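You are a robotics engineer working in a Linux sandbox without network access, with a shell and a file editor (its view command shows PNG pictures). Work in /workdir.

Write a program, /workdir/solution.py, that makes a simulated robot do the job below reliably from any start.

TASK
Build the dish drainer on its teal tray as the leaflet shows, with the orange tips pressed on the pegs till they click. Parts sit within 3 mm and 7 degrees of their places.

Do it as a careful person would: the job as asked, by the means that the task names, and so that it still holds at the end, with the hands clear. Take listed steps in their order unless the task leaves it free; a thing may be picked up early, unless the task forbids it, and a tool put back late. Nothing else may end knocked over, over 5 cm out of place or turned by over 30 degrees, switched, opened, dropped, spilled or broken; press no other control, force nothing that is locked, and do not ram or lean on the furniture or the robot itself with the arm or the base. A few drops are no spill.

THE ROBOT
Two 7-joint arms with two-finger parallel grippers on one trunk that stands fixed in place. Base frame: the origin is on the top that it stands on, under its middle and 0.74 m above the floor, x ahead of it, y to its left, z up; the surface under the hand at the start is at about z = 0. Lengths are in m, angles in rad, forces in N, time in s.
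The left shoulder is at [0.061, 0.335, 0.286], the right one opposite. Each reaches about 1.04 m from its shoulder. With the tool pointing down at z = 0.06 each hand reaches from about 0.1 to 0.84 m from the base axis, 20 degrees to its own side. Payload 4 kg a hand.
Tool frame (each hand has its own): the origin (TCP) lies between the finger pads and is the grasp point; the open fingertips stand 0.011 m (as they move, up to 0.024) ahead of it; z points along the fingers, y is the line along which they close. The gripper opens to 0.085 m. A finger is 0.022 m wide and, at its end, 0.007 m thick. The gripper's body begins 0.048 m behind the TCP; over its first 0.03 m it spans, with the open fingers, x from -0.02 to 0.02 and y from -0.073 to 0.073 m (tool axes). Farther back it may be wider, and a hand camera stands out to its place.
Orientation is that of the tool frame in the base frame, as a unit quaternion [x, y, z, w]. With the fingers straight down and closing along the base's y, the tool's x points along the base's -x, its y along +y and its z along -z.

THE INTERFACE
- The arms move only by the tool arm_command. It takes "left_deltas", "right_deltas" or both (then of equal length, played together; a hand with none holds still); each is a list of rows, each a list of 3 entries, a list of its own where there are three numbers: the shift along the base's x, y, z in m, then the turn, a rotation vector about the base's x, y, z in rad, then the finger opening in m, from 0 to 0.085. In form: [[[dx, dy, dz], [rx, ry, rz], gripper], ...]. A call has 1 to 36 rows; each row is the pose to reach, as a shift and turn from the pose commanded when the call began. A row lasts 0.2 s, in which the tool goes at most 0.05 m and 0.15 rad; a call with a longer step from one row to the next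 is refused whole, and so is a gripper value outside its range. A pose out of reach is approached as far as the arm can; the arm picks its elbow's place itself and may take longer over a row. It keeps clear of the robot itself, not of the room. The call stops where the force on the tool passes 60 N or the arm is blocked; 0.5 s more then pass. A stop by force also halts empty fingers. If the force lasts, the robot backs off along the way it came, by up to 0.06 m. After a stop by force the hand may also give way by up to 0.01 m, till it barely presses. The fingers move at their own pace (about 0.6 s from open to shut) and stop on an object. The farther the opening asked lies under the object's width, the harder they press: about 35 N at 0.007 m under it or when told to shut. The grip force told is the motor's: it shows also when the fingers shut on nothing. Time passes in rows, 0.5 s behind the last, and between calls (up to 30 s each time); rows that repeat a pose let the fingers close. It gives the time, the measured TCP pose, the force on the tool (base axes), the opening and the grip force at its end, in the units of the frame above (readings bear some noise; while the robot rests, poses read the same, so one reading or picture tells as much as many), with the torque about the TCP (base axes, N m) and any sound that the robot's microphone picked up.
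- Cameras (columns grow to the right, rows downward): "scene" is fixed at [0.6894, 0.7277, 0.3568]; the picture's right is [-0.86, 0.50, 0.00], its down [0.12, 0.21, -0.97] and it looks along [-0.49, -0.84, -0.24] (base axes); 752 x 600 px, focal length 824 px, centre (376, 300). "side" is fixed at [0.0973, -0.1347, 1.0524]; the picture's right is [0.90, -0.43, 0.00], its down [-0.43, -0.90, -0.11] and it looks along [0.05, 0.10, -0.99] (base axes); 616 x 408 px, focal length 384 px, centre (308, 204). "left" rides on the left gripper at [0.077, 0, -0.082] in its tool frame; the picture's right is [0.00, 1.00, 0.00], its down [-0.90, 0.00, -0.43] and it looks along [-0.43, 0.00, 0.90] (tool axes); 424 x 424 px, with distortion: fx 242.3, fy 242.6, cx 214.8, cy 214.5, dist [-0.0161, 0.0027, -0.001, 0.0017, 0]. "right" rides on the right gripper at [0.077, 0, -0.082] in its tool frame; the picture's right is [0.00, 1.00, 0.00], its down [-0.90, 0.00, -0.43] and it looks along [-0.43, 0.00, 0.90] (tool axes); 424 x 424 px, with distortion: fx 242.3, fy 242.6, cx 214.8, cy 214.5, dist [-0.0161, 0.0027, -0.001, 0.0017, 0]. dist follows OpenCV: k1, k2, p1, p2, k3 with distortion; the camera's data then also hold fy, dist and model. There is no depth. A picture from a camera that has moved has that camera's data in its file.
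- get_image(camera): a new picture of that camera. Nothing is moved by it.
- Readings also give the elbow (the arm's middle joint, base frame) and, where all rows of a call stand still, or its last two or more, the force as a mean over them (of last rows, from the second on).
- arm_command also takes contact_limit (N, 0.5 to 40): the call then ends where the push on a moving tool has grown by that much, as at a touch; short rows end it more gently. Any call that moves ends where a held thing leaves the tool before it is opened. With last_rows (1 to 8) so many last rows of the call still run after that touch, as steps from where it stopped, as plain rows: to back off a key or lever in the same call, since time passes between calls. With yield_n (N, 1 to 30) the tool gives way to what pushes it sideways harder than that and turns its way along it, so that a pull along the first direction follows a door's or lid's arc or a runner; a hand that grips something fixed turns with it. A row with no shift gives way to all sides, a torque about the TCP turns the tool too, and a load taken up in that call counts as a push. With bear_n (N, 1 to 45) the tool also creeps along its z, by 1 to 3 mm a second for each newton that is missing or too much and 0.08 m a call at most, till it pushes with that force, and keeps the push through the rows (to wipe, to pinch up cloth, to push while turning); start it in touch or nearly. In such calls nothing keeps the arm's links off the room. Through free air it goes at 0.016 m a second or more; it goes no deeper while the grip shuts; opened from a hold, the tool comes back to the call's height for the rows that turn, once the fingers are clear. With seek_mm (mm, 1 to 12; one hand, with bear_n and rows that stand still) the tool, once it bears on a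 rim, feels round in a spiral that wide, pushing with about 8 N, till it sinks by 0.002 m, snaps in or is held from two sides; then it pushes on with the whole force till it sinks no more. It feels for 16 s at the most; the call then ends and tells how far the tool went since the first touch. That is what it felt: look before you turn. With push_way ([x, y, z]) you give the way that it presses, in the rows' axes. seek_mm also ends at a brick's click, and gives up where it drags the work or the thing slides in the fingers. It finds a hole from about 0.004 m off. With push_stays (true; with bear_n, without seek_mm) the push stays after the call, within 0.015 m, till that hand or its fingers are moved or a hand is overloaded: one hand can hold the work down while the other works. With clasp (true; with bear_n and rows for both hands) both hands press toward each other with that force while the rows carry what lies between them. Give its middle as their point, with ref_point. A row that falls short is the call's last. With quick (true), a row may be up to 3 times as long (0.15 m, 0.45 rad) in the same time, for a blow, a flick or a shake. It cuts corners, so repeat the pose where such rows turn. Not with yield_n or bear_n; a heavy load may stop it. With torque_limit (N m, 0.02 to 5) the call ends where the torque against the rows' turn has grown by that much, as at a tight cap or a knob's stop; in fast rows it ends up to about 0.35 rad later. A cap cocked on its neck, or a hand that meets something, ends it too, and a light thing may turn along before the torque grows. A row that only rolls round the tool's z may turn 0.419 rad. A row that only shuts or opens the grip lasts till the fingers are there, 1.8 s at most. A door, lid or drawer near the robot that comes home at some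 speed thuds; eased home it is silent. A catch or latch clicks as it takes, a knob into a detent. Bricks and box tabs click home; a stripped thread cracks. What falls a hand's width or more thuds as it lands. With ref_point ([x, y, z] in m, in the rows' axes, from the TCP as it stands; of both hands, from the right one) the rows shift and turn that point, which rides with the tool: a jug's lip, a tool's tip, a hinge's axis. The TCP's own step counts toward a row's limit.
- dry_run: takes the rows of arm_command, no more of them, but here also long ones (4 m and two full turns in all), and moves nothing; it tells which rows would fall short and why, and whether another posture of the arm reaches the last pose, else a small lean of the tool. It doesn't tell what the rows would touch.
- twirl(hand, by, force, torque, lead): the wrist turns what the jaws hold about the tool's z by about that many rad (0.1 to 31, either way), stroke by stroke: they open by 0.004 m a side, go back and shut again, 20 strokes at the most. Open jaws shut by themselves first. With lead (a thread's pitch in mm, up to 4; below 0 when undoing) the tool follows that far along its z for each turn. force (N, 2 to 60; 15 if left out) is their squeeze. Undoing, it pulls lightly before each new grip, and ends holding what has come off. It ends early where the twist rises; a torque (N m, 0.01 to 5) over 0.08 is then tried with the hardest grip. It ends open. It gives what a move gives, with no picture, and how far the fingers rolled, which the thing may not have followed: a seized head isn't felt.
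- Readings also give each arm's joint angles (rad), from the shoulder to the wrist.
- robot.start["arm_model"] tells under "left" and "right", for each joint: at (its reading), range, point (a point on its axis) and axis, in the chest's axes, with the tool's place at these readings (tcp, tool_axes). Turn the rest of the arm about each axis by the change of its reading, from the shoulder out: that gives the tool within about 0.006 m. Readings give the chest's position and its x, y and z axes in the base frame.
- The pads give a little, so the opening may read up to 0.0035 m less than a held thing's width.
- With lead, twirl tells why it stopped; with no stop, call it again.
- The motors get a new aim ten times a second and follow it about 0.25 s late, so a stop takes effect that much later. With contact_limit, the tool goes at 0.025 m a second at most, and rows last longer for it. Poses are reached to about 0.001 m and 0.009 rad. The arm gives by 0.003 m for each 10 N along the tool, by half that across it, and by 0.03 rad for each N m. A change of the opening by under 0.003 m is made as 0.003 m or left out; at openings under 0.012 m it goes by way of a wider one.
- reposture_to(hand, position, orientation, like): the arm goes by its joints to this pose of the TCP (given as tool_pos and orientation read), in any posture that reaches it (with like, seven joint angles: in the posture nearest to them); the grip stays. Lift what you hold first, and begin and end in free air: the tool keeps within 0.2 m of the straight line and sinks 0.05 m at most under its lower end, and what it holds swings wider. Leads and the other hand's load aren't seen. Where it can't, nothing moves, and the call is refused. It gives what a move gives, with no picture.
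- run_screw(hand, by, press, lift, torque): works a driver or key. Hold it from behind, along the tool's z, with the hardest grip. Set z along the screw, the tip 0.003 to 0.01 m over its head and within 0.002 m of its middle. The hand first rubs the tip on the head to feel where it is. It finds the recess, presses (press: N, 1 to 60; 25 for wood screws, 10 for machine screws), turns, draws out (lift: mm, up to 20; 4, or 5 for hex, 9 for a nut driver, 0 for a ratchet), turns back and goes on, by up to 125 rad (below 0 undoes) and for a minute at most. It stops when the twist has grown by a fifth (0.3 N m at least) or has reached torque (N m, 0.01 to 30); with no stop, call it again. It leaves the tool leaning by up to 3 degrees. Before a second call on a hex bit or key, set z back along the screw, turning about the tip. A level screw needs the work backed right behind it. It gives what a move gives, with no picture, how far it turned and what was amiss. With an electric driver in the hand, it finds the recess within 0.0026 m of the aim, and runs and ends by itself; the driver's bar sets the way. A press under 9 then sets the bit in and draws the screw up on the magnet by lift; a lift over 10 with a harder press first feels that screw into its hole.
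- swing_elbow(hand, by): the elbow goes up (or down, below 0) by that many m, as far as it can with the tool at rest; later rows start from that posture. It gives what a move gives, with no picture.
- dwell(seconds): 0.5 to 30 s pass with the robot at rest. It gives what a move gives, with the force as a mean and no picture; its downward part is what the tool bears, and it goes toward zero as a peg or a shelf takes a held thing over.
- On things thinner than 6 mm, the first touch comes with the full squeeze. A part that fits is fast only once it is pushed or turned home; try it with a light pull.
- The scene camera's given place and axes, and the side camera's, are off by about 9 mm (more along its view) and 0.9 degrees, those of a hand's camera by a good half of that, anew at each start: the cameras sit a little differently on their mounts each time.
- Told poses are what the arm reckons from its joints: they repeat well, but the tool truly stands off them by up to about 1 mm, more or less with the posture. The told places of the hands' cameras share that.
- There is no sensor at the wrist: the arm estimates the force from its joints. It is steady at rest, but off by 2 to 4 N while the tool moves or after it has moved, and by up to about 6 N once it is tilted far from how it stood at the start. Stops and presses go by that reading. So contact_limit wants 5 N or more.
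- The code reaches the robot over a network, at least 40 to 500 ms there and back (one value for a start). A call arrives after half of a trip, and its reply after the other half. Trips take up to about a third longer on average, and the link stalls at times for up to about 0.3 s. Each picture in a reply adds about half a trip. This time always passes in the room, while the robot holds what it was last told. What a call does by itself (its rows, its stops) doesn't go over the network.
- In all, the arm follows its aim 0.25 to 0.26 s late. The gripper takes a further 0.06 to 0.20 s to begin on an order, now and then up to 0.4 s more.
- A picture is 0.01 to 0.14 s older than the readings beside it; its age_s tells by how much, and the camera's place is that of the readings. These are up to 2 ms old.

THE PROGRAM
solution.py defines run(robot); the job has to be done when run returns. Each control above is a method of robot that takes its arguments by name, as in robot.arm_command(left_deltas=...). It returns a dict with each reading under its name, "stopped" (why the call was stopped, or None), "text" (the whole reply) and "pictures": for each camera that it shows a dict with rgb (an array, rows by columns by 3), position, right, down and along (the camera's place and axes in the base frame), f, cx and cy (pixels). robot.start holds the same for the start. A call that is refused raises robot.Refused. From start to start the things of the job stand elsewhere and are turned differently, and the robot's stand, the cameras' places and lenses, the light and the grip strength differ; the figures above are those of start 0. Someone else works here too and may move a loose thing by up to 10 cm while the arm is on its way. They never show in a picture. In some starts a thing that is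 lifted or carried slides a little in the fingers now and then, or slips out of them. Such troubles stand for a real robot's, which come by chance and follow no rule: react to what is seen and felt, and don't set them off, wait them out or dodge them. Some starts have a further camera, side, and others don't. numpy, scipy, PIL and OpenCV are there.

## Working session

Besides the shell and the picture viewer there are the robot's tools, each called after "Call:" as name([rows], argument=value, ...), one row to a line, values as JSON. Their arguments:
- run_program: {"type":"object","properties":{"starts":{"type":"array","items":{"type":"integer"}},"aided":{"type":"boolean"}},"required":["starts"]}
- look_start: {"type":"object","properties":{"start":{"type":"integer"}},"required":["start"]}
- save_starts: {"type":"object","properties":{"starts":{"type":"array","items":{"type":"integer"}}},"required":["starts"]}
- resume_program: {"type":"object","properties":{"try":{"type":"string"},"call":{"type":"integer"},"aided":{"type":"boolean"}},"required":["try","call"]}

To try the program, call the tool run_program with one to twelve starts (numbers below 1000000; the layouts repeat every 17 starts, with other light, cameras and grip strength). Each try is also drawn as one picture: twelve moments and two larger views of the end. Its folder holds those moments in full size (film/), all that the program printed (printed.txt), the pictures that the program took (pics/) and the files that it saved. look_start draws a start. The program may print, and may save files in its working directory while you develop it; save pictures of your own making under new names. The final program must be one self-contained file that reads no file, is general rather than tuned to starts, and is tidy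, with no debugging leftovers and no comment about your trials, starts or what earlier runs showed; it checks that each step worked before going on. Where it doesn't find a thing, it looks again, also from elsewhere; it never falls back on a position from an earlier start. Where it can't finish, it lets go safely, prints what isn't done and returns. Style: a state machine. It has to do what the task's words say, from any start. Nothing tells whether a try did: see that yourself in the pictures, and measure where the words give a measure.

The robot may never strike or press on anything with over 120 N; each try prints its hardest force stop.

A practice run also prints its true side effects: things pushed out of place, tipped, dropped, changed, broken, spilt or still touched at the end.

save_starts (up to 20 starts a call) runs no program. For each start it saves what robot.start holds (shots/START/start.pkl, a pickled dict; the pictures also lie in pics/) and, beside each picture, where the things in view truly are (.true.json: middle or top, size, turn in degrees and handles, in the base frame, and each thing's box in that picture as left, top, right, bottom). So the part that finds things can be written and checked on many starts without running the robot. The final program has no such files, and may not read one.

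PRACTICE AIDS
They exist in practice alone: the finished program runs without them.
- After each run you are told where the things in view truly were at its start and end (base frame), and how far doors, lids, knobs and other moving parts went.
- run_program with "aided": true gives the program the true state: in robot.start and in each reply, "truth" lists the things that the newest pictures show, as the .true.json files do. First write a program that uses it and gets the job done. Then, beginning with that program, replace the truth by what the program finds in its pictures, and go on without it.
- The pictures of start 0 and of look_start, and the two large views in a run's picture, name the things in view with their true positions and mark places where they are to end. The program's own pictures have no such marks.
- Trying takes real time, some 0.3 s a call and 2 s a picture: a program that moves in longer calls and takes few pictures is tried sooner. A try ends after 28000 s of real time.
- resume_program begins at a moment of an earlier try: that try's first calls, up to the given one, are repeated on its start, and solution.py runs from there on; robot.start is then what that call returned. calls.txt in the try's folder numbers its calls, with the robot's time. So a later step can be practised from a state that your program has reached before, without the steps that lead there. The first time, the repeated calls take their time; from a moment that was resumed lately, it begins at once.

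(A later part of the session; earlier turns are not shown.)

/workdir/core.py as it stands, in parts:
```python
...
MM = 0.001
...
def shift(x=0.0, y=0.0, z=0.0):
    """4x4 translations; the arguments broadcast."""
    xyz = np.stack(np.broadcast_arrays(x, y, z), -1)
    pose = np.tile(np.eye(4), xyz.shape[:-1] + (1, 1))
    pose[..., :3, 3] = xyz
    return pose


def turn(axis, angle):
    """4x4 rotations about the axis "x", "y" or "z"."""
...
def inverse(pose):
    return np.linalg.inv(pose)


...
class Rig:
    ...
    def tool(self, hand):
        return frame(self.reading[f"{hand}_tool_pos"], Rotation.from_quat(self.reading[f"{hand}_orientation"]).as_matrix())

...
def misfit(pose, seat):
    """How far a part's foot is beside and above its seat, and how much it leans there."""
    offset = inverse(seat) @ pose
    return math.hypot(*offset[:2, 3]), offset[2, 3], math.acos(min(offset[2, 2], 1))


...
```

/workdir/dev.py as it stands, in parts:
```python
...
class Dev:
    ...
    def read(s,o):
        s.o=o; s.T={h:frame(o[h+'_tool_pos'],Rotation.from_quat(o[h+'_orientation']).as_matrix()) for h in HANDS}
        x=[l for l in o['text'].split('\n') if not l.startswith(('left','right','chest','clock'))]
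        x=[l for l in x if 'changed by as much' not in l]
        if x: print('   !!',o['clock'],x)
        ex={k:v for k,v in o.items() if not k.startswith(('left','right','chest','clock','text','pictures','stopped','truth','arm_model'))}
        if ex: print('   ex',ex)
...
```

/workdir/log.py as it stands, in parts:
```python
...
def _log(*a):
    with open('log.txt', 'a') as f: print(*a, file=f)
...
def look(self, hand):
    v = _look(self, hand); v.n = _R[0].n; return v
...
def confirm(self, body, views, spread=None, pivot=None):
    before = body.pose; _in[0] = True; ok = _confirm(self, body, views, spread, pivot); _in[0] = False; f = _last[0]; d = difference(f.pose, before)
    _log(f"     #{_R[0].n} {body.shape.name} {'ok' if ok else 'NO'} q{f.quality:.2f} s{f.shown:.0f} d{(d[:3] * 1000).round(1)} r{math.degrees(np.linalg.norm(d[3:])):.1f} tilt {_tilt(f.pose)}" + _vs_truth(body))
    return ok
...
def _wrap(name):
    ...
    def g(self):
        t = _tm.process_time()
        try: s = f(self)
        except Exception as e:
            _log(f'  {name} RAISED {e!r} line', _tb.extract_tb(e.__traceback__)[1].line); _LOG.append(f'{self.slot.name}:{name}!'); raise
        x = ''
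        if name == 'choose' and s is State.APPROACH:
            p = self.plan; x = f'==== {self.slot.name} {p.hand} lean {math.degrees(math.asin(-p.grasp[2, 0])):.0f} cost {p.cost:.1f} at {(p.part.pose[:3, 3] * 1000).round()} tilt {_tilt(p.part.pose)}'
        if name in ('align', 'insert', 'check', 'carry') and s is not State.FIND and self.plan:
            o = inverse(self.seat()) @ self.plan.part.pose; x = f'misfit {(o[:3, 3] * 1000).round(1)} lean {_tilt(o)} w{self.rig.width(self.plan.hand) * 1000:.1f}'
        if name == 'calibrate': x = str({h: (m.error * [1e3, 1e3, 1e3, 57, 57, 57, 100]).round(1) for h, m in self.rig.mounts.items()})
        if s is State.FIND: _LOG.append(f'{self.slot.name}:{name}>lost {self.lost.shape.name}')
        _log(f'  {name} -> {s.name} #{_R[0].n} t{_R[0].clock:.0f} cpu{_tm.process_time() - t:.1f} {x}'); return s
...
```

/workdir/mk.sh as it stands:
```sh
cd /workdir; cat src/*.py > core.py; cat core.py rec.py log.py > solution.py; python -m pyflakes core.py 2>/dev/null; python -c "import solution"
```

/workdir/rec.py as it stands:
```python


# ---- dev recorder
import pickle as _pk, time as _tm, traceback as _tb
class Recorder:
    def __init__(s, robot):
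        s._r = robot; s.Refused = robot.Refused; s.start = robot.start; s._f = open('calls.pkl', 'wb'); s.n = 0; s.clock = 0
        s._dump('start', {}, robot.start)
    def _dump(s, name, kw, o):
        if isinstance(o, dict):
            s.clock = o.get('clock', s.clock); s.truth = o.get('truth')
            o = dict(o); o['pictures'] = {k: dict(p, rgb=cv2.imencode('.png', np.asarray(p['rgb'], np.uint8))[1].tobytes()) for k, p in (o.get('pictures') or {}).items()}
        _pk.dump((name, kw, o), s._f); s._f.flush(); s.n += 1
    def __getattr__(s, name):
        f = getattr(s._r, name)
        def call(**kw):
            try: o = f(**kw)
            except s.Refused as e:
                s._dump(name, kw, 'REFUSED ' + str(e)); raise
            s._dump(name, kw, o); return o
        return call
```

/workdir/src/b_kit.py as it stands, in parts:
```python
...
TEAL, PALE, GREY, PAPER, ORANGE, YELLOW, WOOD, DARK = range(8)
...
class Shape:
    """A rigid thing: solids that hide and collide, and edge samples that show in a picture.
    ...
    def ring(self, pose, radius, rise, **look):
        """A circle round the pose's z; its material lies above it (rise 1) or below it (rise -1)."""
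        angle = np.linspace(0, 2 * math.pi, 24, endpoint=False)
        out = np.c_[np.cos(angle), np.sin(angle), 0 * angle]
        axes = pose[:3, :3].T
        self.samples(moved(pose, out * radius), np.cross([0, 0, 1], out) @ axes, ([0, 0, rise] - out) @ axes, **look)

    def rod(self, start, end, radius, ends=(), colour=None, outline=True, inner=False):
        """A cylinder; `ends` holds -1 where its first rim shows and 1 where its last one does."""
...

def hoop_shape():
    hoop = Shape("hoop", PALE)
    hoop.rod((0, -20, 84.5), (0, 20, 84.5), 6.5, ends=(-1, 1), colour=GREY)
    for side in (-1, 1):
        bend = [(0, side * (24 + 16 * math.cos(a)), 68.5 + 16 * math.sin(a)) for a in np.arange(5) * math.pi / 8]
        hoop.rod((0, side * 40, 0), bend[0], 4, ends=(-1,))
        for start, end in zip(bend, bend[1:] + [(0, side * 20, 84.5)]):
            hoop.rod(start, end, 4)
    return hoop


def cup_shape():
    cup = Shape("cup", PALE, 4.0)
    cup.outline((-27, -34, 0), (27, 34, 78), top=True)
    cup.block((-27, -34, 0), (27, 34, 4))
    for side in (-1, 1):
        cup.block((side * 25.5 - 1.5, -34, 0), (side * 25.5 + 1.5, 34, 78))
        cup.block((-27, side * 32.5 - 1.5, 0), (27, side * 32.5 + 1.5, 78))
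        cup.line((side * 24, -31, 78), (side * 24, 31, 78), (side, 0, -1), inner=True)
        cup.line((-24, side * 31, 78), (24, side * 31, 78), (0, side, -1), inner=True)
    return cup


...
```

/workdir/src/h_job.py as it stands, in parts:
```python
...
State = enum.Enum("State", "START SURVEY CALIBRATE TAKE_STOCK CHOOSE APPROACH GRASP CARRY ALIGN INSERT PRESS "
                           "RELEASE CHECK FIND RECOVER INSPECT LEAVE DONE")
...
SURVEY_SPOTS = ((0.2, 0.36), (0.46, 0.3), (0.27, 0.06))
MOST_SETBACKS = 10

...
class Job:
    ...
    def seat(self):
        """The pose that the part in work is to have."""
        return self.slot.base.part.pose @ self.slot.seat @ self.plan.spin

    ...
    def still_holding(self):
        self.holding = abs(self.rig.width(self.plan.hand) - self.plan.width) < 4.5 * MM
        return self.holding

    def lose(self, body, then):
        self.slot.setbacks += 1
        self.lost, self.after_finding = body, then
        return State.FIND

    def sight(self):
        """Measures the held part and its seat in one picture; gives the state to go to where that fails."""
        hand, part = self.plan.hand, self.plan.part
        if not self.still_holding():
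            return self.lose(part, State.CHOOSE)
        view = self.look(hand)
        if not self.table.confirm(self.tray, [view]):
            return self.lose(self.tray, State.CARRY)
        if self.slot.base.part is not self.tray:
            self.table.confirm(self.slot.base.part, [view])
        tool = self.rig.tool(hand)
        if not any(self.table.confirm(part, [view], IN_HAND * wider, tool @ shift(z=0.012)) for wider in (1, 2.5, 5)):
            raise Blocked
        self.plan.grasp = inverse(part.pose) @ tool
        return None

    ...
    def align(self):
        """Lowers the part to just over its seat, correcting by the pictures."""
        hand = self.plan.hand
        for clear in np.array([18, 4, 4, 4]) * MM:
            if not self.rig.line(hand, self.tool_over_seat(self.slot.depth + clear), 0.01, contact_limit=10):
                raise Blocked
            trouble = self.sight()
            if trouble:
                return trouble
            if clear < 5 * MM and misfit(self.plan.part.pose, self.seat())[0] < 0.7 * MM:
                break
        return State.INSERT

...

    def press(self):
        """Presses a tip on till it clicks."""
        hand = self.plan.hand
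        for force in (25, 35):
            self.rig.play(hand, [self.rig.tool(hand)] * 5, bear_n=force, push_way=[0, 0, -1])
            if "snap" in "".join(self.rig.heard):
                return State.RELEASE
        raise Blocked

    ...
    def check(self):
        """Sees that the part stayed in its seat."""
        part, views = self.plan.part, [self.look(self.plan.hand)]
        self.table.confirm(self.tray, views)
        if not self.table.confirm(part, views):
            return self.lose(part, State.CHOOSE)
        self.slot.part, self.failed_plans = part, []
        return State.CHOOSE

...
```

```bash
cd /workdir && python - <<'E'
p='/workdir/src/b_kit.py'; s=open(p).read()
old=s[s.index("def hoop_shape"):s.index("def cup_shape")]
new='''def hoop_shape():
    hoop = Shape("hoop", PALE)
    hoop.rod((0, -19, 84.5), (0, 19, 84.5), 6.5, ends=(-1, 1), colour=GREY)
    for side in (-1, 1):
        bend = [(0, side * (25 + 15 * math.cos(a)), 69.5 + 15 * math.sin(a)) for a in np.arange(5) * math.pi / 8]
        hoop.rod((0, side * 40, 0), bend[0], 4, ends=(-1,))
        for start, end in zip(bend, bend[1:] + [(0, side * 20, 84.5)]):
            hoop.rod(start, end, 4)
        hoop.ring(shift(0, side * 20, 84.5) @ turn("x", -side * math.pi / 2), 4, 1, inner=True)
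    return hoop


'''
s=s.replace(old,new); open(p,'w').write(s)
p='/workdir/src/h_job.py'; s=open(p).read()
old=s[s.index("        trouble = self.sight()\n        if trouble:\n            return trouble\n        beside, above"):s.index("    def press(")]
new='''        if not self.still_holding():
            return self.lose(part, State.CHOOSE)
        if self.height_left() > (6.5 if clicks else 3) * MM:
            raise Blocked
        if clicks:
            return State.PRESS
        if not self.shows_seated([self.look(hand)]):
            part.host = None
            raise Blocked
        return State.RELEASE

'''
s=s.replace(old,new)
s=s.replace('''    def lose(self''','''    def height_left(self):
        """How far the held part still is over its seat."""
        return misfit(self.rig.tool(self.plan.hand) @ inverse(self.plan.grasp), self.seat())[1]

    def shows_seated(self, views):
        part = self.plan.part
        self.table.confirm(self.tray, views)
        part.host, part.seat = self.slot.base.part, self.slot.seat @ self.plan.spin
        return self.table.confirm(part, views)

    def lose(self''')
s=s.replace('''        part, views = self.plan.part, [self.look(self.plan.hand)]
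        self.table.confirm(self.tray, views)
        if not self.table.confirm(part, views):
            return self.lose(part, State.CHOOSE)
        self.slot.part, self.failed_plans = part, []
''','''        if not self.shows_seated([self.look(self.plan.hand)]):
            return self.lose(self.plan.part, State.CHOOSE)
        self.slot.part, self.failed_plans = self.plan.part, []
''')
s=s.replace("MOST_SETBACKS = 10","MOST_SETBACKS = 5")
open(p,'w').write(s)
p='/workdir/log.py'; s=open(p).read()
s=s.replace("""_LOG.append(f'{self.slot.name}:{name}!'); raise""","""_LOG.append(f'{self.slot.name}:{name}!')
            if name == 'insert': _log('     left', round(self.height_left() * 1000, 1))
            raise""")
s=s.replace("""        if name == 'calibrate':""","""        if name in ('insert', 'press'): x += f' left {self.height_left() * 1000:.1f}'
        if name == 'calibrate':""")
open(p,'w').write(s)
E
sh mk.sh
```

```text
(no output)
```

Call:
run_program(starts=[0,3,4,6], aided=true)

```text
start 0: the program crashed; ended at 204 s after 97 calls; force stops 0; side effects: drainer hoop1 is still touched; picture: runs/011_start0/film.png
truly, at the start (base frame, m): drainer tray middle [0.325, 0.011, 0.017], turned -82.0 degrees; plate hoop middle [0.233, 0.318, 0.053], turned -78.0 degrees; plate hoop middle [0.241, 0.279, 0.053], turned -78.0 degrees; plate hoop middle [0.249, 0.24, 0.053], turned -78.0 degrees; plate hoop middle [0.258, 0.201, 0.053], turned -78.0 degrees; cup peg middle [0.205, -0.311, 0.061], turned -100.0 degrees; cup peg middle [0.248, -0.319, 0.061], turned -100.0 degrees; cup peg middle [0.291, -0.327, 0.061], turned -100.0 degrees; cutlery cup middle [0.463, -0.346, 0.039], turned -152.0 degrees; cup divider middle [0.337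, -0.335, 0.055], turned -100.0 degrees; peg tip middle [0.417, -0.22, 0.009], turned -153.0 degrees; peg tip middle [0.264, -0.17, 0.009], turned 68.0 degrees; peg tip middle [0.132, -0.019, 0.009], turned -49.0 degrees; dish drainer leaflet middle [0.606, 0.016, 0.133], turned -89.0 degrees; peg block middle [0.272, -0.323, 0.014], turned -100.0 degrees; hoop block middle [0.245, 0.26, 0.013], turned -78.0 degrees
truly, at the end (base frame, m): drainer tray middle [0.325, 0.011, 0.017], turned -82.0 degrees; plate hoop middle [0.233, 0.318, 0.053], turned -78.0 degrees; plate hoop middle [0.319, 0.055, 0.186], turned -82.0 degrees; plate hoop middle [0.314, 0.086, 0.059], turned -82.0 degrees; plate hoop middle [0.31, 0.118, 0.059], turned -82.0 degrees; cup peg middle [0.205, -0.311, 0.061], turned -100.0 degrees; cup peg middle [0.248, -0.319, 0.061], turned -100.0 degrees; cup peg middle [0.291, -0.327, 0.061], turned -100.0 degrees; cutlery cup middle [0.463, -0.346, 0.039], turned -152.0 degrees; cup divider middle [0.337, -0.335, 0.055], turned -100.0 degrees; peg tip middle [0.417, -0.22, 0.009], turned -153.0 degrees; peg tip middle [0.264, -0.17, 0.009], turned 68.0 degrees; peg tip middle [0.132, -0.019, 0.009], turned -49.0 degrees; hoop block middle [0.245, 0.26, 0.013], turned -78.0 degrees; dish drainer leaflet middle [0.606, 0.016, 0.133], turned -89.0 degrees; tile shard middle [0.265, -0.569, 0.007], turned -37.0 degrees
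hoop 3:align>lost tray; hoop 3:find!
Traceback (most recent call last):
  File "solution.py", line 1547, in run
    try: Job(_R[0]).run()
         ~~~~~~~~~~~~~~^^
  File "solution.py", line 1155, in run
    state = getattr(self, state.name.lower())()
  File "solution.py", line 1527, in g
    try: s = f(self)
             ~^^^^^^
  File "solution.py", line 1425, in find
    if self.table.rediscover(body, views):
       ~~~~~~~~~~~~~~~~~~~~~^^^^^^^^^^^^^
  File "solution.py", line 1121, in rediscover
    fits = look_for(whole, body.shape, views, others, 1, body.pose[:2, 3])
  File "solution.py", line 1035, in look_for
    guesses += [shift(*spot[:2]) @ poses for spot in patches(views, others, kind.colour, height, kind.patch * MM, 4 * count)]
                                                     ~~~~~~~^^^^^^^^^^^^^^^^^^^^^^^^^^^^^^^^^^^^^^^^^^^^^^^^^^^^^^^^^^^^^^^^
  File "solution.py", line 658, in patches
    coloured = values.max(0) > 0.5
               ~~~~~~~~~~^^^
ValueError: zero-size array to reduction operation maximum which has no identity

start 3: the program crashed; ended at 253 s after 108 calls; force stops 0; side effects: drainer hoop0 is still touched; picture: runs/011_start3/film.png
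truly, at the start (base frame, m): drainer tray middle [0.323, -0.004, 0.017], turned -88.0 degrees; plate hoop middle [0.33, 0.331, 0.053], turned -60.0 degrees; plate hoop middle [0.35, 0.296, 0.053], turned -60.0 degrees; plate hoop middle [0.37, 0.262, 0.053], turned -60.0 degrees; plate hoop middle [0.39, 0.227, 0.053], turned -60.0 degrees; cup peg middle [0.18, -0.328, 0.061], turned -92.0 degrees; cup peg middle [0.224, -0.33, 0.061], turned -92.0 degrees; cup peg middle [0.268, -0.331, 0.061], turned -92.0 degrees; cutlery cup middle [0.166, -0.002, 0.039], turned -147.0 degrees; cup divider middle [0.314, -0.333, 0.055], turned -92.0 degrees; peg tip middle [0.435, -0.207, 0.009], turned -11.0 degrees; peg tip middle [0.429, 0.073, 0.009], turned -36.0 degrees; peg tip middle [0.157, -0.092, 0.009], turned 49.0 degrees; tile shard middle [0.455, -0.473, 0.007], turned -38.0 degrees; tile shard middle [0.447, -0.566, 0.007], turned -100.0 degrees; dish drainer leaflet middle [0.575, -0.016, 0.133], turned -90.0 degrees
truly, at the end (base frame, m): drainer tray middle [0.323, -0.004, 0.017], turned -88.0 degrees; plate hoop middle [0.323, 0.008, 0.185], turned -88.0 degrees; plate hoop middle [0.322, 0.04, 0.059], turned -88.0 degrees; plate hoop middle [0.321, 0.072, 0.059], turned -88.0 degrees; plate hoop middle [0.32, 0.104, 0.059], turned -88.0 degrees; cup peg middle [0.18, -0.328, 0.061], turned -92.0 degrees; cup peg middle [0.224, -0.33, 0.061], turned -92.0 degrees; cup peg middle [0.268, -0.331, 0.061], turned -92.0 degrees; cutlery cup middle [0.166, -0.002, 0.039], turned -147.0 degrees; cup divider middle [0.314, -0.333, 0.055], turned -92.0 degrees; peg tip middle [0.435, -0.207, 0.009], turned -11.0 degrees; peg tip middle [0.429, 0.073, 0.009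], turned -36.0 degrees; peg tip middle [0.157, -0.092, 0.009], turned 49.0 degrees; dish drainer leaflet middle [0.575, -0.016, 0.133], turned -90.0 degrees; tile shard middle [0.265, -0.569, 0.007], turned -37.0 degrees; tile shard middle [0.27, -0.471, 0.007], turned -94.0 degrees
hoop 4:align>lost tray; hoop 4:find!
Traceback (most recent call last):
  File "solution.py", line 1547, in run
    try: Job(_R[0]).run()
         ~~~~~~~~~~~~~~^^
  File "solution.py", line 1155, in run
    state = getattr(self, state.name.lower())()
  File "solution.py", line 1527, in g
    try: s = f(self)
             ~^^^^^^
  File "solution.py", line 1425, in find
    if self.table.rediscover(body, views):
       ~~~~~~~~~~~~~~~~~~~~~^^^^^^^^^^^^^
  File "solution.py", line 1121, in rediscover
    fits = look_for(whole, body.shape, views, others, 1, body.pose[:2, 3])
  File "solution.py", line 1035, in look_for
    guesses += [shift(*spot[:2]) @ poses for spot in patches(views, others, kind.colour, height, kind.patch * MM, 4 * count)]
                                                     ~~~~~~~^^^^^^^^^^^^^^^^^^^^^^^^^^^^^^^^^^^^^^^^^^^^^^^^^^^^^^^^^^^^^^^^
  File "solution.py", line 658, in patches
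    coloured = values.max(0) > 0.5
               ~~~~~~~~~~^^^
ValueError: zero-size array to reduction operation maximum which has no identity

start 4: the program crashed; ended at 268 s after 128 calls; force stops 0; side effects: drainer hoop3 is still touched; picture: runs/011_start4/film.png
truly, at the start (base frame, m): drainer tray middle [0.285, -0.026, 0.017], turned 81.0 degrees; plate hoop middle [0.365, 0.373, 0.053], turned -127.0 degrees; plate hoop middle [0.341, 0.341, 0.053], turned -127.0 degrees; plate hoop middle [0.317, 0.309, 0.053], turned -127.0 degrees; plate hoop middle [0.293, 0.277, 0.053], turned -127.0 degrees; cup peg middle [0.231, -0.297, 0.061], turned -90.0 degrees; cup peg middle [0.275, -0.297, 0.061], turned -90.0 degrees; cup peg middle [0.319, -0.297, 0.061], turned -90.0 degrees; cutlery cup middle [0.137, 0.125, 0.039], turned 26.0 degrees; cup divider middle [0.366, -0.297, 0.055], turned -90.0 degrees; peg tip middle [0.145, 0.205, 0.009], turned 141.0 degrees; peg tip middle [0.155, -0.202, 0.009], turned -54.0 degrees; peg tip middle [0.4, -0.216, 0.009], turned 43.0 degrees; tile shard middle [0.405, -0.423, 0.007], turned -38.0 degrees; dish drainer leaflet middle [0.547, -0.023, 0.133], turned -85.0 degrees; tile shard middle [0.397, -0.516, 0.007], turned -100.0 degrees
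truly, at the end (base frame, m): drainer tray middle [0.285, -0.026, 0.017], turned 81.0 degrees; plate hoop middle [0.269, -0.133, 0.059], turned 81.0 degrees; plate hoop middle [0.274, -0.101, 0.059], turned 81.0 degrees; plate hoop middle [0.279, -0.07, 0.059], turned -99.0 degrees; plate hoop middle [0.283, -0.037, 0.186], turned -99.0 degrees; cup peg middle [0.231, -0.297, 0.061], turned -90.0 degrees; cup peg middle [0.275, -0.297, 0.061], turned -90.0 degrees; cup peg middle [0.319, -0.297, 0.061], turned -90.0 degrees; cutlery cup middle [0.137, 0.125, 0.039], turned 26.0 degrees; cup divider middle [0.366, -0.297, 0.055], turned -90.0 degrees; peg tip middle [0.145, 0.205, 0.009], turned 141.0 degrees; peg tip middle [0.155, -0.202, 0.009], turned -54.0 degrees; peg tip middle [0.4, -0.216, 0.009], turned 43.0 degrees; dish drainer leaflet middle [0.547, -0.023, 0.133], turned -85.0 degrees; peg block middle [0.299, -0.297, 0.014], turned -90.0 degrees; tile shard middle [0.215, -0.519, 0.007], turned -37.0 degrees
hoop 4:carry>lost tray; hoop 4:find!
Traceback (most recent call last):
  File "solution.py", line 1547, in run
    try: Job(_R[0]).run()
         ~~~~~~~~~~~~~~^^
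  File "solution.py", line 1155, in run
    state = getattr(self, state.name.lower())()
  File "solution.py", line 1527, in g
    try: s = f(self)
             ~^^^^^^
  File "solution.py", line 1425, in find
    if self.table.rediscover(body, views):
       ~~~~~~~~~~~~~~~~~~~~~^^^^^^^^^^^^^
  File "solution.py", line 1121, in rediscover
    fits = look_for(whole, body.shape, views, others, 1, body.pose[:2, 3])
  File "solution.py", line 1035, in look_for
    guesses += [shift(*spot[:2]) @ poses for spot in patches(views, others, kind.colour, height, kind.patch * MM, 4 * count)]
                                                     ~~~~~~~^^^^^^^^^^^^^^^^^^^^^^^^^^^^^^^^^^^^^^^^^^^^^^^^^^^^^^^^^^^^^^^^
  File "solution.py", line 658, in patches
    coloured = values.max(0) > 0.5
               ~~~~~~~~~~^^^
ValueError: zero-size array to reduction operation maximum which has no identity

start 6: the program did not end by itself; ended at 15930 s after 6662 calls; force stops 0; side effects: drainer peg0 is still touched; picture: runs/011_start6/film.png
truly, at the start (base frame, m): drainer tray middle [0.294, 0.093, 0.017], turned -62.0 degrees; plate hoop middle [0.3, 0.436, 0.053], turned -97.0 degrees; plate hoop middle [0.294, 0.396, 0.053], turned -97.0 degrees; plate hoop middle [0.289, 0.357, 0.053], turned -97.0 degrees; plate hoop middle [0.284, 0.317, 0.053], turned -97.0 degrees; cup peg middle [0.262, -0.206, 0.061], turned -90.0 degrees; cup peg middle [0.306, -0.206, 0.061], turned -90.0 degrees; cup peg middle [0.35, -0.206, 0.061], turned -90.0 degrees; cutlery cup middle [0.177, -0.289, 0.039], turned -79.0 degrees; cup divider middle [0.396, -0.206, 0.055], turned -90.0 degrees; peg tip middle [0.473, -0.159, 0.009], turned 74.0 degrees; peg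 tip middle [0.292, -0.136, 0.009], turned -21.0 degrees; peg tip middle [0.476, -0.083, 0.009], turned 117.0 degrees; peg block middle [0.33, -0.206, 0.014], turned -90.0 degrees; dish drainer leaflet middle [0.615, -0.019, 0.133], turned -92.0 degrees; tile shard middle [0.455, -0.373, 0.007], turned -38.0 degrees
truly, at the end (base frame, m): drainer tray middle [0.294, 0.093, 0.017], turned -62.0 degrees; plate hoop middle [0.259, 0.16, 0.059], turned 118.0 degrees; plate hoop middle [0.274, 0.132, 0.059], turned -62.0 degrees; plate hoop middle [0.288, 0.104, 0.059], turned -62.0 degrees; plate hoop middle [0.243, 0.188, 0.059], turned -62.0 degrees; cup peg middle [0.274, 0.037, 0.186], turned -36.0 degrees; cup peg middle [0.302, -0.011, 0.067], turned -62.0 degrees; cup peg middle [0.348, 0.081, 0.067], turned -136.0 degrees; cutlery cup middle [0.182, -0.244, 0.039], turned -77.0 degrees; cup divider middle [0.396, -0.206, 0.055], turned -90.0 degrees; peg tip middle [0.473, -0.159, 0.009], turned 74.0 degrees; peg tip middle [0.292, -0.136, 0.009], turned -21.0 degrees; peg tip middle [0.476, -0.083, 0.009], turned 117.0 degrees; peg block middle [0.33, -0.206, 0.014], turned -90.0 degrees; dish drainer leaflet middle [0.615, -0.019, 0.133], turned -92.0 degrees; hoop block middle [0.292, 0.377, 0.013], turned -97.0 degrees
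```

```bash
cd /workdir; ls; wc -l src/*.py; ls runs; df -h /workdir | tail -1; ps aux | grep -c python
```

```text
b1.py
b2.py
build.sh
cal0.npy
core.py
dev.py
exp1.py
exp2.py
fv.py
geo.py
kin.py
lib.py
log.py
m_p2.py
m_parts.py
m_tray.py
meas.py
mk.sh
mont.py
p_tray.pkl
pics
rec.py
replay.py
rp.py
runs
short.sh
shots
solution.py
src
start0
summ.py
t1.py
t10.py
t11.py
t2.py
t3.py
t4.py
t5.py
t6.py
t7.py
t7b.py
t8.py
t9.py
tv.py
v
   88 src/a_geom.py
  235 src/b_kit.py
   95 src/c_arm.py
  300 src/d_vision.py
  235 src/e_plan.py
   61 src/f_rig.py
  111 src/g_table.py
  329 src/h_job.py
 1454 total
002_start0
003_start0
004_start0
005_start6
006_start0
007_start0
007_start1
007_start10
007_start3
009_start1
009_start11
009_start12
009_start13
009_start14
009_start15
009_start2
009_start4
009_start5
009_start7
009_start8
009_start9
010_start0
010_start3
011_start0
011_start3
011_start4
011_start6
rp
/dev/vda        252G  3.8G   78G   5% /
2
```

```bash
cd /workdir; cat src/h_job.py
```

```text
# ---------------------------------------------------------------- the job

State = enum.Enum("State", "START SURVEY CALIBRATE TAKE_STOCK CHOOSE APPROACH GRASP CARRY ALIGN INSERT PRESS "
                           "RELEASE CHECK FIND RECOVER INSPECT LEAVE DONE")
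OVER_LEAFLETS = 0.3
SURVEY_SPOTS = ((0.2, 0.36), (0.46, 0.3), (0.27, 0.06))
MOST_SETBACKS = 5


class Blocked(Exception):
    """A move had no clear way, or didn't get to its end."""


class Job:
    """The state machine: each state is the method of its name, which returns the next state."""

    def __init__(self, robot):
        self.rig, self.table, self.slots = Rig(robot), Table(), leaflet_slots()
        self.slot, self.plan, self.holding = self.slots[0], None, False
        self.active, self.calibrated, self.views = None, [], []
        self.surveys, self.inspections, self.failed_plans = 0, 0, []
        self.lost, self.after_finding = None, None

    def run(self):
        state = State.START
        while state is not State.DONE:
            try:
                state = getattr(self, state.name.lower())()
            except (Blocked, self.rig.robot.Refused):
                self.slot.setbacks += 1
                if state is State.LEAVE:
                    break
                state = State.RECOVER if self.slot.setbacks <= MOST_SETBACKS + 2 else State.LEAVE
        undone = [slot.name for slot in self.slots if not slot.part]
        print("Not done: " + ", ".join(undone) + "." if undone else "The dish drainer is built.")

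    # ---- moving and looking

    @property
    def tray(self):
        return self.slots[0].part

    def carried(self, hand):
        return [self.plan.part] if self.holding and hand == self.plan.hand else []

    def riding(self, hand):
        """Points of the hand and of what it holds, in the tool's frame."""
        points = hand_skin(round(max(self.rig.width(hand), self.rig.openings[hand]) / MM))
        for part in self.carried(hand):
            points = np.r_[points, moved(inverse(self.plan.grasp), part.shape.solids.skin(10 * MM))]
        return points

    def travel(self, hand, goal, lowest=CRUISE):
        if self.active not in (None, hand):
            self.park()
        self.active = hand
        rows = route(hand, self.rig.tool(hand), goal, self.riding(hand), self.table.solids(*self.carried(hand)), lowest)
        if rows is None or not self.rig.play(hand, rows + [goal]):
            raise Blocked

    def park(self):
        hand = self.active
        self.travel(hand, parking(hand), CRUISE if self.calibrated else OVER_LEAFLETS)
        self.rig.reposture(hand, parking(hand))
        self.active = None

    def rise(self, hand, level=CRUISE):
        self.rig.line(hand, lifted(self.rig.tool(hand), self.riding(hand), level), 0.02)

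    def look(self, hand):
        for part in self.carried(hand):
            part.pose = self.rig.tool(hand) @ inverse(self.plan.grasp)
        return self.rig.look(hand)

    def look_round(self, hand, target, distance, slants, count, lowest=CRUISE):
        """Pictures of a point from several sides."""
        views, obstacles = [], self.table.solids(*self.carried(hand))
        for tool in viewpoints(hand, self.rig.tool(hand), self.riding(hand), obstacles, target, distance, slants, count, lowest):
            self.travel(hand, tool, lowest - 0.01)
            views.append(self.look(hand))
        return views

    def overview(self, hands):
        """Pictures of the whole table from high up, from other places each time."""
        scatter, views = np.random.default_rng(self.surveys).uniform(-0.06, 0.06, 2) * (self.surveys > 0), []
        self.surveys += 1
        for hand in hands:
            for x, y in SURVEY_SPOTS + scatter:
                views += self.look_round(hand, (x, y if hand == "left" else -y, 0), 0.48, (0, 10, 20), 1, OVER_LEAFLETS + 0.01)
        return views

    def seat(self):
        """The pose that the part in work is to have."""
        return self.slot.base.part.pose @ self.slot.seat @ self.plan.spin

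    def tool_over_seat(self, height):
        """The tool's pose with the part upright, its foot that high over the seat."""
        seat = self.seat()
        upright = frame(seat[:3, 3] + height * seat[:3, 2], self.tray.pose[:3, :3] @ levelled(inverse(self.tray.pose) @ seat)[:3, :3])
        return upright @ self.plan.grasp

    def still_holding(self):
        self.holding = abs(self.rig.width(self.plan.hand) - self.plan.width) < 4.5 * MM
        return self.holding

    def height_left(self):
        """How far the held part still is over its seat."""
        return misfit(self.rig.tool(self.plan.hand) @ inverse(self.plan.grasp), self.seat())[1]

    def shows_seated(self, views):
        part = self.plan.part
        self.table.confirm(self.tray, views)
        part.host, part.seat = self.slot.base.part, self.slot.seat @ self.plan.spin
        return self.table.confirm(part, views)

    def lose(self, body, then):
        self.slot.setbacks += 1
        self.lost, self.after_finding = body, then
        return State.FIND

    def sight(self):
        """Measures the held part and its seat in one picture; gives the state to go to where that fails."""
        hand, part = self.plan.hand, self.plan.part
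        if not self.still_holding():
            return self.lose(part, State.CHOOSE)
        view = self.look(hand)
        if not self.table.confirm(self.tray, [view]):
            return self.lose(self.tray, State.CARRY)
        if self.slot.base.part is not self.tray:
            self.table.confirm(self.slot.base.part, [view])
        tool = self.rig.tool(hand)
        if not any(self.table.confirm(part, [view], IN_HAND * wider, tool @ shift(z=0.012)) for wider in (1, 2.5, 5)):
            raise Blocked
        self.plan.grasp = inverse(part.pose) @ tool
        return None

    # ---- the states

    def start(self):
        for hand in HANDS:
            self.rise(hand, OVER_LEAFLETS + 0.05)
        for hand in HANDS:
            self.rig.reposture(hand, parking(hand))
        return State.SURVEY

    def survey(self):
        """Finds the tray, and the leaflets that the hands have to keep clear of."""
        if self.surveys > 3:
            return State.LEAVE
        self.views, self.table, self.calibrated = self.overview(HANDS), Table(), []
        self.slots[0].part = next(iter(self.table.discover(TRAY, self.views, 1)), None)
        self.table.discover_leaflets(self.views)
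        return State.CALIBRATE if self.tray and (self.table.having(LEAFLET) or self.surveys > 1) else State.SURVEY

    def calibrate(self):
        """Finds how each hand's camera truly sits, from pictures of the tray."""
        hand = next(hand for hand in HANDS[::-1] if hand not in self.calibrated)
        views = self.look_round(hand, self.tray.pose[:3, 3], 0.3, (10, 28), 5)
        found = calibrate(TRAY, self.tray.pose, views)
        if found.quality < 0.55:
            self.rig.mounts[hand].error = np.zeros(7)
            return State.SURVEY
        self.table.move(self.tray, found.pose)
        self.views += views
        self.calibrated.append(hand)
        return State.TAKE_STOCK if len(self.calibrated) == len(HANDS) else State.CALIBRATE

    def take_stock(self):
        """Finds the parts; while some are missing it looks again."""
        wanted = {HOOP_STAND: 1, PEG_STAND: 1, CUP: 1, TIP: 3}
        for again in (False, True, True):
            missing = {shape: count - len(self.table.having(shape)) for shape, count in wanted.items()}
            if again and any(missing.values()):
                self.views = self.overview(HANDS if self.active == HANDS[0] else HANDS[::-1])
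            for shape, count in missing.items():
                if count:
                    self.table.discover(shape, self.views, count)
        return State.CHOOSE

    def choose(self):
        """Takes the leaflet's next step, and picks the part, the hand and the grasp for it."""
        open_slots = [slot for slot in self.slots[1:] if not slot.part and slot.base.part and slot.setbacks < MOST_SETBACKS]
        if not open_slots:
            return State.INSPECT
        self.slot = open_slots[0]
        seat, placed = self.slot.base.part.pose @ self.slot.seat, [slot.part for slot in self.slots]
        costs = {hand: 0.4 * (hand != self.active) for hand in HANDS}
        plans = heapq.merge(*(plans_for(part, seat, self.table.solids(part), costs)
                              for part in self.table.having(self.slot.shape) if part not in placed), key=lambda plan: plan.cost)
        self.plan = next((plan for plan in plans if not any(plan.resembles(other) for other in self.failed_plans)), None)
        if self.plan is None:
            self.slot.setbacks = MOST_SETBACKS
            return State.CHOOSE
        return State.APPROACH

    def approach(self):
        """Looks at the part from close by, to see that it is still there and just where."""
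        hand, part = self.plan.hand, self.plan.part
        self.rig.openings[hand] = min(self.plan.width + TAKING_PLAY, 0.085)
        self.travel(hand, lifted(part.pose @ self.plan.grasp @ shift(z=-0.06), self.riding(hand)))
        views = [self.look(hand)]
        if part.host:
            self.table.confirm(part.host, views)
        if not self.table.confirm(part, views):
            return self.lose(part, State.CHOOSE)
        return State.GRASP

    def grasp(self):
        hand, part = self.plan.hand, self.plan.part
        goal = part.pose @ self.plan.grasp
        self.rig.line(hand, lifted(goal, self.riding(hand)))
        if not self.rig.line(hand, goal, 0.01, contact_limit=12):
            self.failed_plans.append(self.plan)
            self.rise(hand)
            return self.lose(part, State.CHOOSE)
        self.rig.jaws(hand, max(self.plan.width - 10 * MM, 0))
        if not self.still_holding():
            self.rig.jaws(hand, min(self.plan.width + TAKING_PLAY, 0.085))
            self.rise(hand)
            return self.lose(part, State.CHOOSE)
        part.host = None
        self.rig.line(hand, shift(z=0.03) @ self.rig.tool(hand), 0.01)
        return State.CARRY

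    def carry(self):
        """Brings the part high over its seat."""
        hand = self.plan.hand
        self.travel(hand, lifted(self.tool_over_seat(self.slot.depth + 0.03), self.riding(hand)))
        return self.sight() or State.ALIGN

    def align(self):
        """Lowers the part to just over its seat, correcting by the pictures."""
        hand = self.plan.hand
        for clear in np.array([18, 4, 4, 4]) * MM:
            if not self.rig.line(hand, self.tool_over_seat(self.slot.depth + clear), 0.01, contact_limit=10):
                raise Blocked
            trouble = self.sight()
            if trouble:
                return trouble
            if clear < 5 * MM and misfit(self.plan.part.pose, self.seat())[0] < 0.7 * MM:
                break
        return State.INSERT

    def insert(self):
        """Lowers the part into its seat till it bears there."""
        hand, part, clicks = self.plan.hand, self.plan.part, self.slot.shape is TIP
        self.rig.heard.clear()
        mouth, inside, home = (self.tool_over_seat(height) for height in (self.slot.depth + 2 * MM, self.slot.depth - 6 * MM, -2 * MM))
        rows = straight(self.rig.tool(hand), mouth, 2 * MM) + straight(mouth, inside, 2 * MM) + straight(inside, home, 4 * MM)
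        self.rig.play(hand, rows, contact_limit=7)
        if not self.still_holding():
            return self.lose(part, State.CHOOSE)
        if self.height_left() > (6.5 if clicks else 3) * MM:
            raise Blocked
        if clicks:
            return State.PRESS
        if not self.shows_seated([self.look(hand)]):
            part.host = None
            raise Blocked
        return State.RELEASE

    def press(self):
        """Presses a tip on till it clicks."""
        hand = self.plan.hand
        for force in (25, 35):
            self.rig.play(hand, [self.rig.tool(hand)] * 5, bear_n=force, push_way=[0, 0, -1])
            if "snap" in "".join(self.rig.heard):
                return State.RELEASE
        raise Blocked

    def release(self):
        hand, part = self.plan.hand, self.plan.part
        self.rig.unload(hand)
        self.rig.jaws(hand, min(self.plan.width + LEAVING_PLAY, 0.085))
        self.holding, part.host, part.seat = False, self.slot.base.part, self.slot.seat @ self.plan.spin
        part.pose = self.seat()
        self.rig.line(hand, lifted(shift(z=0.04) @ self.rig.tool(hand), self.riding(hand)), 0.015)
        return State.CHECK

    def check(self):
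        """Sees that the part stayed in its seat."""
        if not self.shows_seated([self.look(self.plan.hand)]):
            return self.lose(self.plan.part, State.CHOOSE)
        self.slot.part, self.failed_plans = self.plan.part, []
        return State.CHOOSE

    def find(self):
        """Looks for a lost thing round where it was, then all over the table."""
        body, place = self.lost, self.lost.pose[:3, 3] * [1, 1, 0]
        hand = self.plan.hand if self.holding else min(HANDS, key=lambda hand: np.linalg.norm(SHOULDER[hand] - place) - 0.2 * (hand == self.active))
        self.rise(self.active or hand)
        if not self.holding:
            self.rig.openings[hand] = 0.085
        for wide in (False, True):
            views = self.overview([hand] if self.holding else HANDS) if wide else self.look_round(hand, place, 0.33, (10, 25), 3)
            if body.host and body.host.shape in STOCK and self.table.rediscover(body.host, views) and self.table.confirm(body, views):
                return self.after_finding
            if self.table.rediscover(body, views):
                return self.after_finding
        if body is self.tray:
            return State.LEAVE
        self.table.bodies.remove(body)
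        return State.CHOOSE

    def recover(self):
        """Backs off after a move that failed."""
        if self.active:
            self.rise(self.active)
        if len(self.calibrated) < len(HANDS):
            return State.START
        if self.holding:
            return State.CARRY
        if self.plan:
            self.failed_plans.append(self.plan)
        return State.CHOOSE

    def inspect(self):
        return State.LEAVE

    def leave(self):
        if self.active:
            self.park()
        return State.DONE


def run(robot):
    Job(robot).run()
```

```bash
cd /workdir; cat src/g_table.py src/f_rig.py
```

```text
# ---------------------------------------------------------------- what is on the table

def rests(shape, fallen):
    """Stacks of the poses in which a shape may rest with its mark over the origin, and the mark's height."""
    kind, skin = KINDS[shape], shape.solids.skin(10 * MM)
    for axis, degrees in (("z", 0),) + (kind.falls if fallen else ()):
        lying = turn(axis, degrees * DEG)
        mark, points = moved(lying, np.array([kind.mark]) * MM)[0], moved(lying, skin)
        floor, reach = points[:, 2].min(), np.linalg.norm(points[:, :2] - mark[:2], axis=1).max()
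        span = 2 * math.pi / (1 if degrees % 180 else kind.turns)
        yaws = np.linspace(0, span, math.ceil(span / min(0.018 / reach, 0.53)), endpoint=False)
        yield turn("z", yaws) @ shift(*-mark[:2], -floor) @ lying, mark[2] - floor


def look_for(whole, shape, views, others, count, lost_near=None):
    """Fits, best first, for `count` things of a shape; one that was lost near a place may have fallen."""
    kind, guesses = KINDS[shape], []
    for poses, height in rests(shape, lost_near is not None):
        guesses += [shift(*spot[:2]) @ poses for spot in patches(views, others, kind.colour, height, kind.patch * MM, 4 * count)]
    fits = search(whole, guesses, kind.doubt * MM, views, others, spread_of((6, 6, 2), (0.7, 0.7, 5)), 2 + 2 * count)
    return [found for found in fits if found.quality > kind.sure]


def misfit(pose, seat):
    """How far a part's foot is beside and above its seat, and how much it leans there."""
    offset = inverse(seat) @ pose
    return math.hypot(*offset[:2, 3]), offset[2, 3], math.acos(min(offset[2, 2], 1))


SEEN = 0.38  # the least quality of a fit that counts
SEEN_AT_ONCE = {TRAY: 0.52}  # a tray that was pushed on by one socket would still pass for seen
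ON_TABLE = spread_of((3, 3, 1), (0.25, 0.25, 2.5))
IN_SOCKET = spread_of((0.7, 0.7, 0.7), (1.5, 2, 1.5))
IN_HAND = spread_of((2, 0.6, 2), (2.5, 3, 1.5))


class Table:
    """The things that have been found, and how they ride on each other."""

    def __init__(self):
        self.bodies = []

    def add(self, shape, pose, host=None, seat=None):
        body = Body(shape, pose, host, seat)
        self.bodies.append(body)
        for part, place in STOCK.get(shape, ()):
            self.add(part, pose @ place, body, place)
        return body

    def having(self, shape):
        return [body for body in self.bodies if body.shape is shape]

    def riders(self, body):
        """Everything that moves along with a body."""
        direct = [other for other in self.bodies if other.host is body]
        return direct + [rider for other in direct for rider in self.riders(other)]

    def solids(self, *without):
        return sum((body.shape.solids.at(body.pose) for body in self.bodies if body not in without), ROBOT_SOLIDS)

    def apart(self, body):
        """A body's shape together with its riders, and the solids of everything else."""
        riders = self.riders(body)
        whole = body.shape.carrying([(r.shape, inverse(body.pose) @ r.pose) for r in riders], body.shape in STOCK)
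        return whole, self.solids(body, *riders).grown(MM)

    def move(self, body, pose):
        for rider in self.riders(body):
            rider.pose = pose @ inverse(body.pose) @ rider.pose
        body.pose = pose

    def confirm(self, body, views, spread=None, pivot=None):
        """Refits a body where it is believed to be; tells whether it shows there."""
        if body.host:
            expected, usual = body.host.pose @ body.seat, IN_SOCKET * (2 if body.host.shape in STOCK else 1)
        else:
            expected, usual = levelled(body.pose) if body.shape in (TRAY, *STOCK) else body.pose, ON_TABLE
        whole, others = self.apart(body)
        found = fit(whole, expected, views, others, usual if spread is None else spread, pivot)
        shows = found.quality > SEEN_AT_ONCE.get(body.shape, SEEN)
        if shows:
            self.move(body, found.pose)
        return shows

    def discover(self, shape, views, count):
        """Adds up to `count` things of a shape that stand on the table anywhere in the views."""
        whole, added = shape.carrying(STOCK.get(shape, ()), True), []
        for found in look_for(whole, shape, views, self.solids().grown(MM), count):
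            if len(added) < count and all(gap(found.pose, body.pose)[0] > 15 * MM for body in added):
                added.append(self.add(shape, found.pose))
        return added

    def discover_leaflets(self, views):
        """Adds the leaflets that stand along the back of the table, and the wall behind them."""
        guesses = [shift(0.56, y) @ turn("z", np.radians(np.arange(-108, -70, 6))) for y in np.arange(-0.7, 0.5, 0.15)]
        for found in search(LEAFLET, guesses, 0.1, views, self.solids(), spread_of((8, 8, 3), (0.7, 0.7, 4)), 12):
            if found.quality > 0.3 and all(gap(found.pose, body.pose)[0] > 0.4 for body in self.having(LEAFLET)):
                self.add(LEAFLET, levelled(found.pose))
        if self.having(LEAFLET) and not self.having(WALL):
            self.add(WALL, shift(max(body.pose[0, 3] for body in self.having(LEAFLET)) + 0.13))

    def rediscover(self, body, views):
        """Finds a body that was moved or has fallen; tells whether it did."""
        whole, others = self.apart(body)
        fits = look_for(whole, body.shape, views, others, 1, body.pose[:2, 3])
        if fits:
            body.host = None
            self.move(body, fits[0].pose)
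        return bool(fits)


# ---------------------------------------------------------------- the robot

class Rig:
    """The robot's controls and readings, in terms of poses."""

    def __init__(self, robot):
        self.robot, self.reading, self.heard = robot, robot.start, []
        self.mounts = {hand: Mount() for hand in HANDS}
        self.openings = dict.fromkeys(HANDS, 0.085)

    def note(self, reply):
        self.reading = reply
        self.heard.append(str(reply.get("heard") or ""))

    def tool(self, hand):
        return frame(self.reading[f"{hand}_tool_pos"], Rotation.from_quat(self.reading[f"{hand}_orientation"]).as_matrix())

    def width(self, hand):
        return self.reading[f"{hand}_width"]

    def force(self, hand):
        return np.array(self.reading[f"{hand}_force"])

    def rows(self, hand, poses):
        steps = [difference(pose, self.tool(hand)) for pose in poses]
        return {f"{hand}_deltas": [[step[:3].tolist(), step[3:].tolist(), float(self.openings[hand])] for step in steps]}

    def play(self, hand, poses, **options):
        """Runs through the poses; tells whether the tool got to the last one."""
        for first in range(0, len(poses), 20):
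            batch = poses[first:first + 20]
            self.note(self.robot.arm_command(**self.rows(hand, batch), **options))
            distance, angle = gap(self.tool(hand), batch[-1])
            if self.reading["stopped"] or distance > 6 * MM or angle > 0.05:
                return False
        return True

    def line(self, hand, goal, stride=0.04, **options):
        return self.play(hand, straight(self.tool(hand), goal, stride) + [goal], **options)

    def jaws(self, hand, opening):
        self.openings[hand] = opening
        self.play(hand, [self.tool(hand)] * 2)

    def unload(self, hand):
        """Takes back the push with which the arm bears down."""
        push = self.force(hand)[2]
        if push > 4:
            self.line(hand, shift(z=0.3 * MM * (push - 2)) @ self.tool(hand))

    def reposture(self, hand, goal):
        self.note(self.robot.reposture_to(
            hand=hand, position=goal[:3, 3].tolist(), orientation=Rotation.from_matrix(goal[:3, :3]).as_quat().tolist(),
            like=[float(angle) for angle in joint_angles(hand, posture_for(hand, goal))]))

    def look(self, hand):
        reply = self.robot.get_image(camera=hand)
        self.heard.append(str(reply.get("heard") or ""))
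        return View(reply["pictures"][hand], self.mounts[hand], self.width(hand))
```

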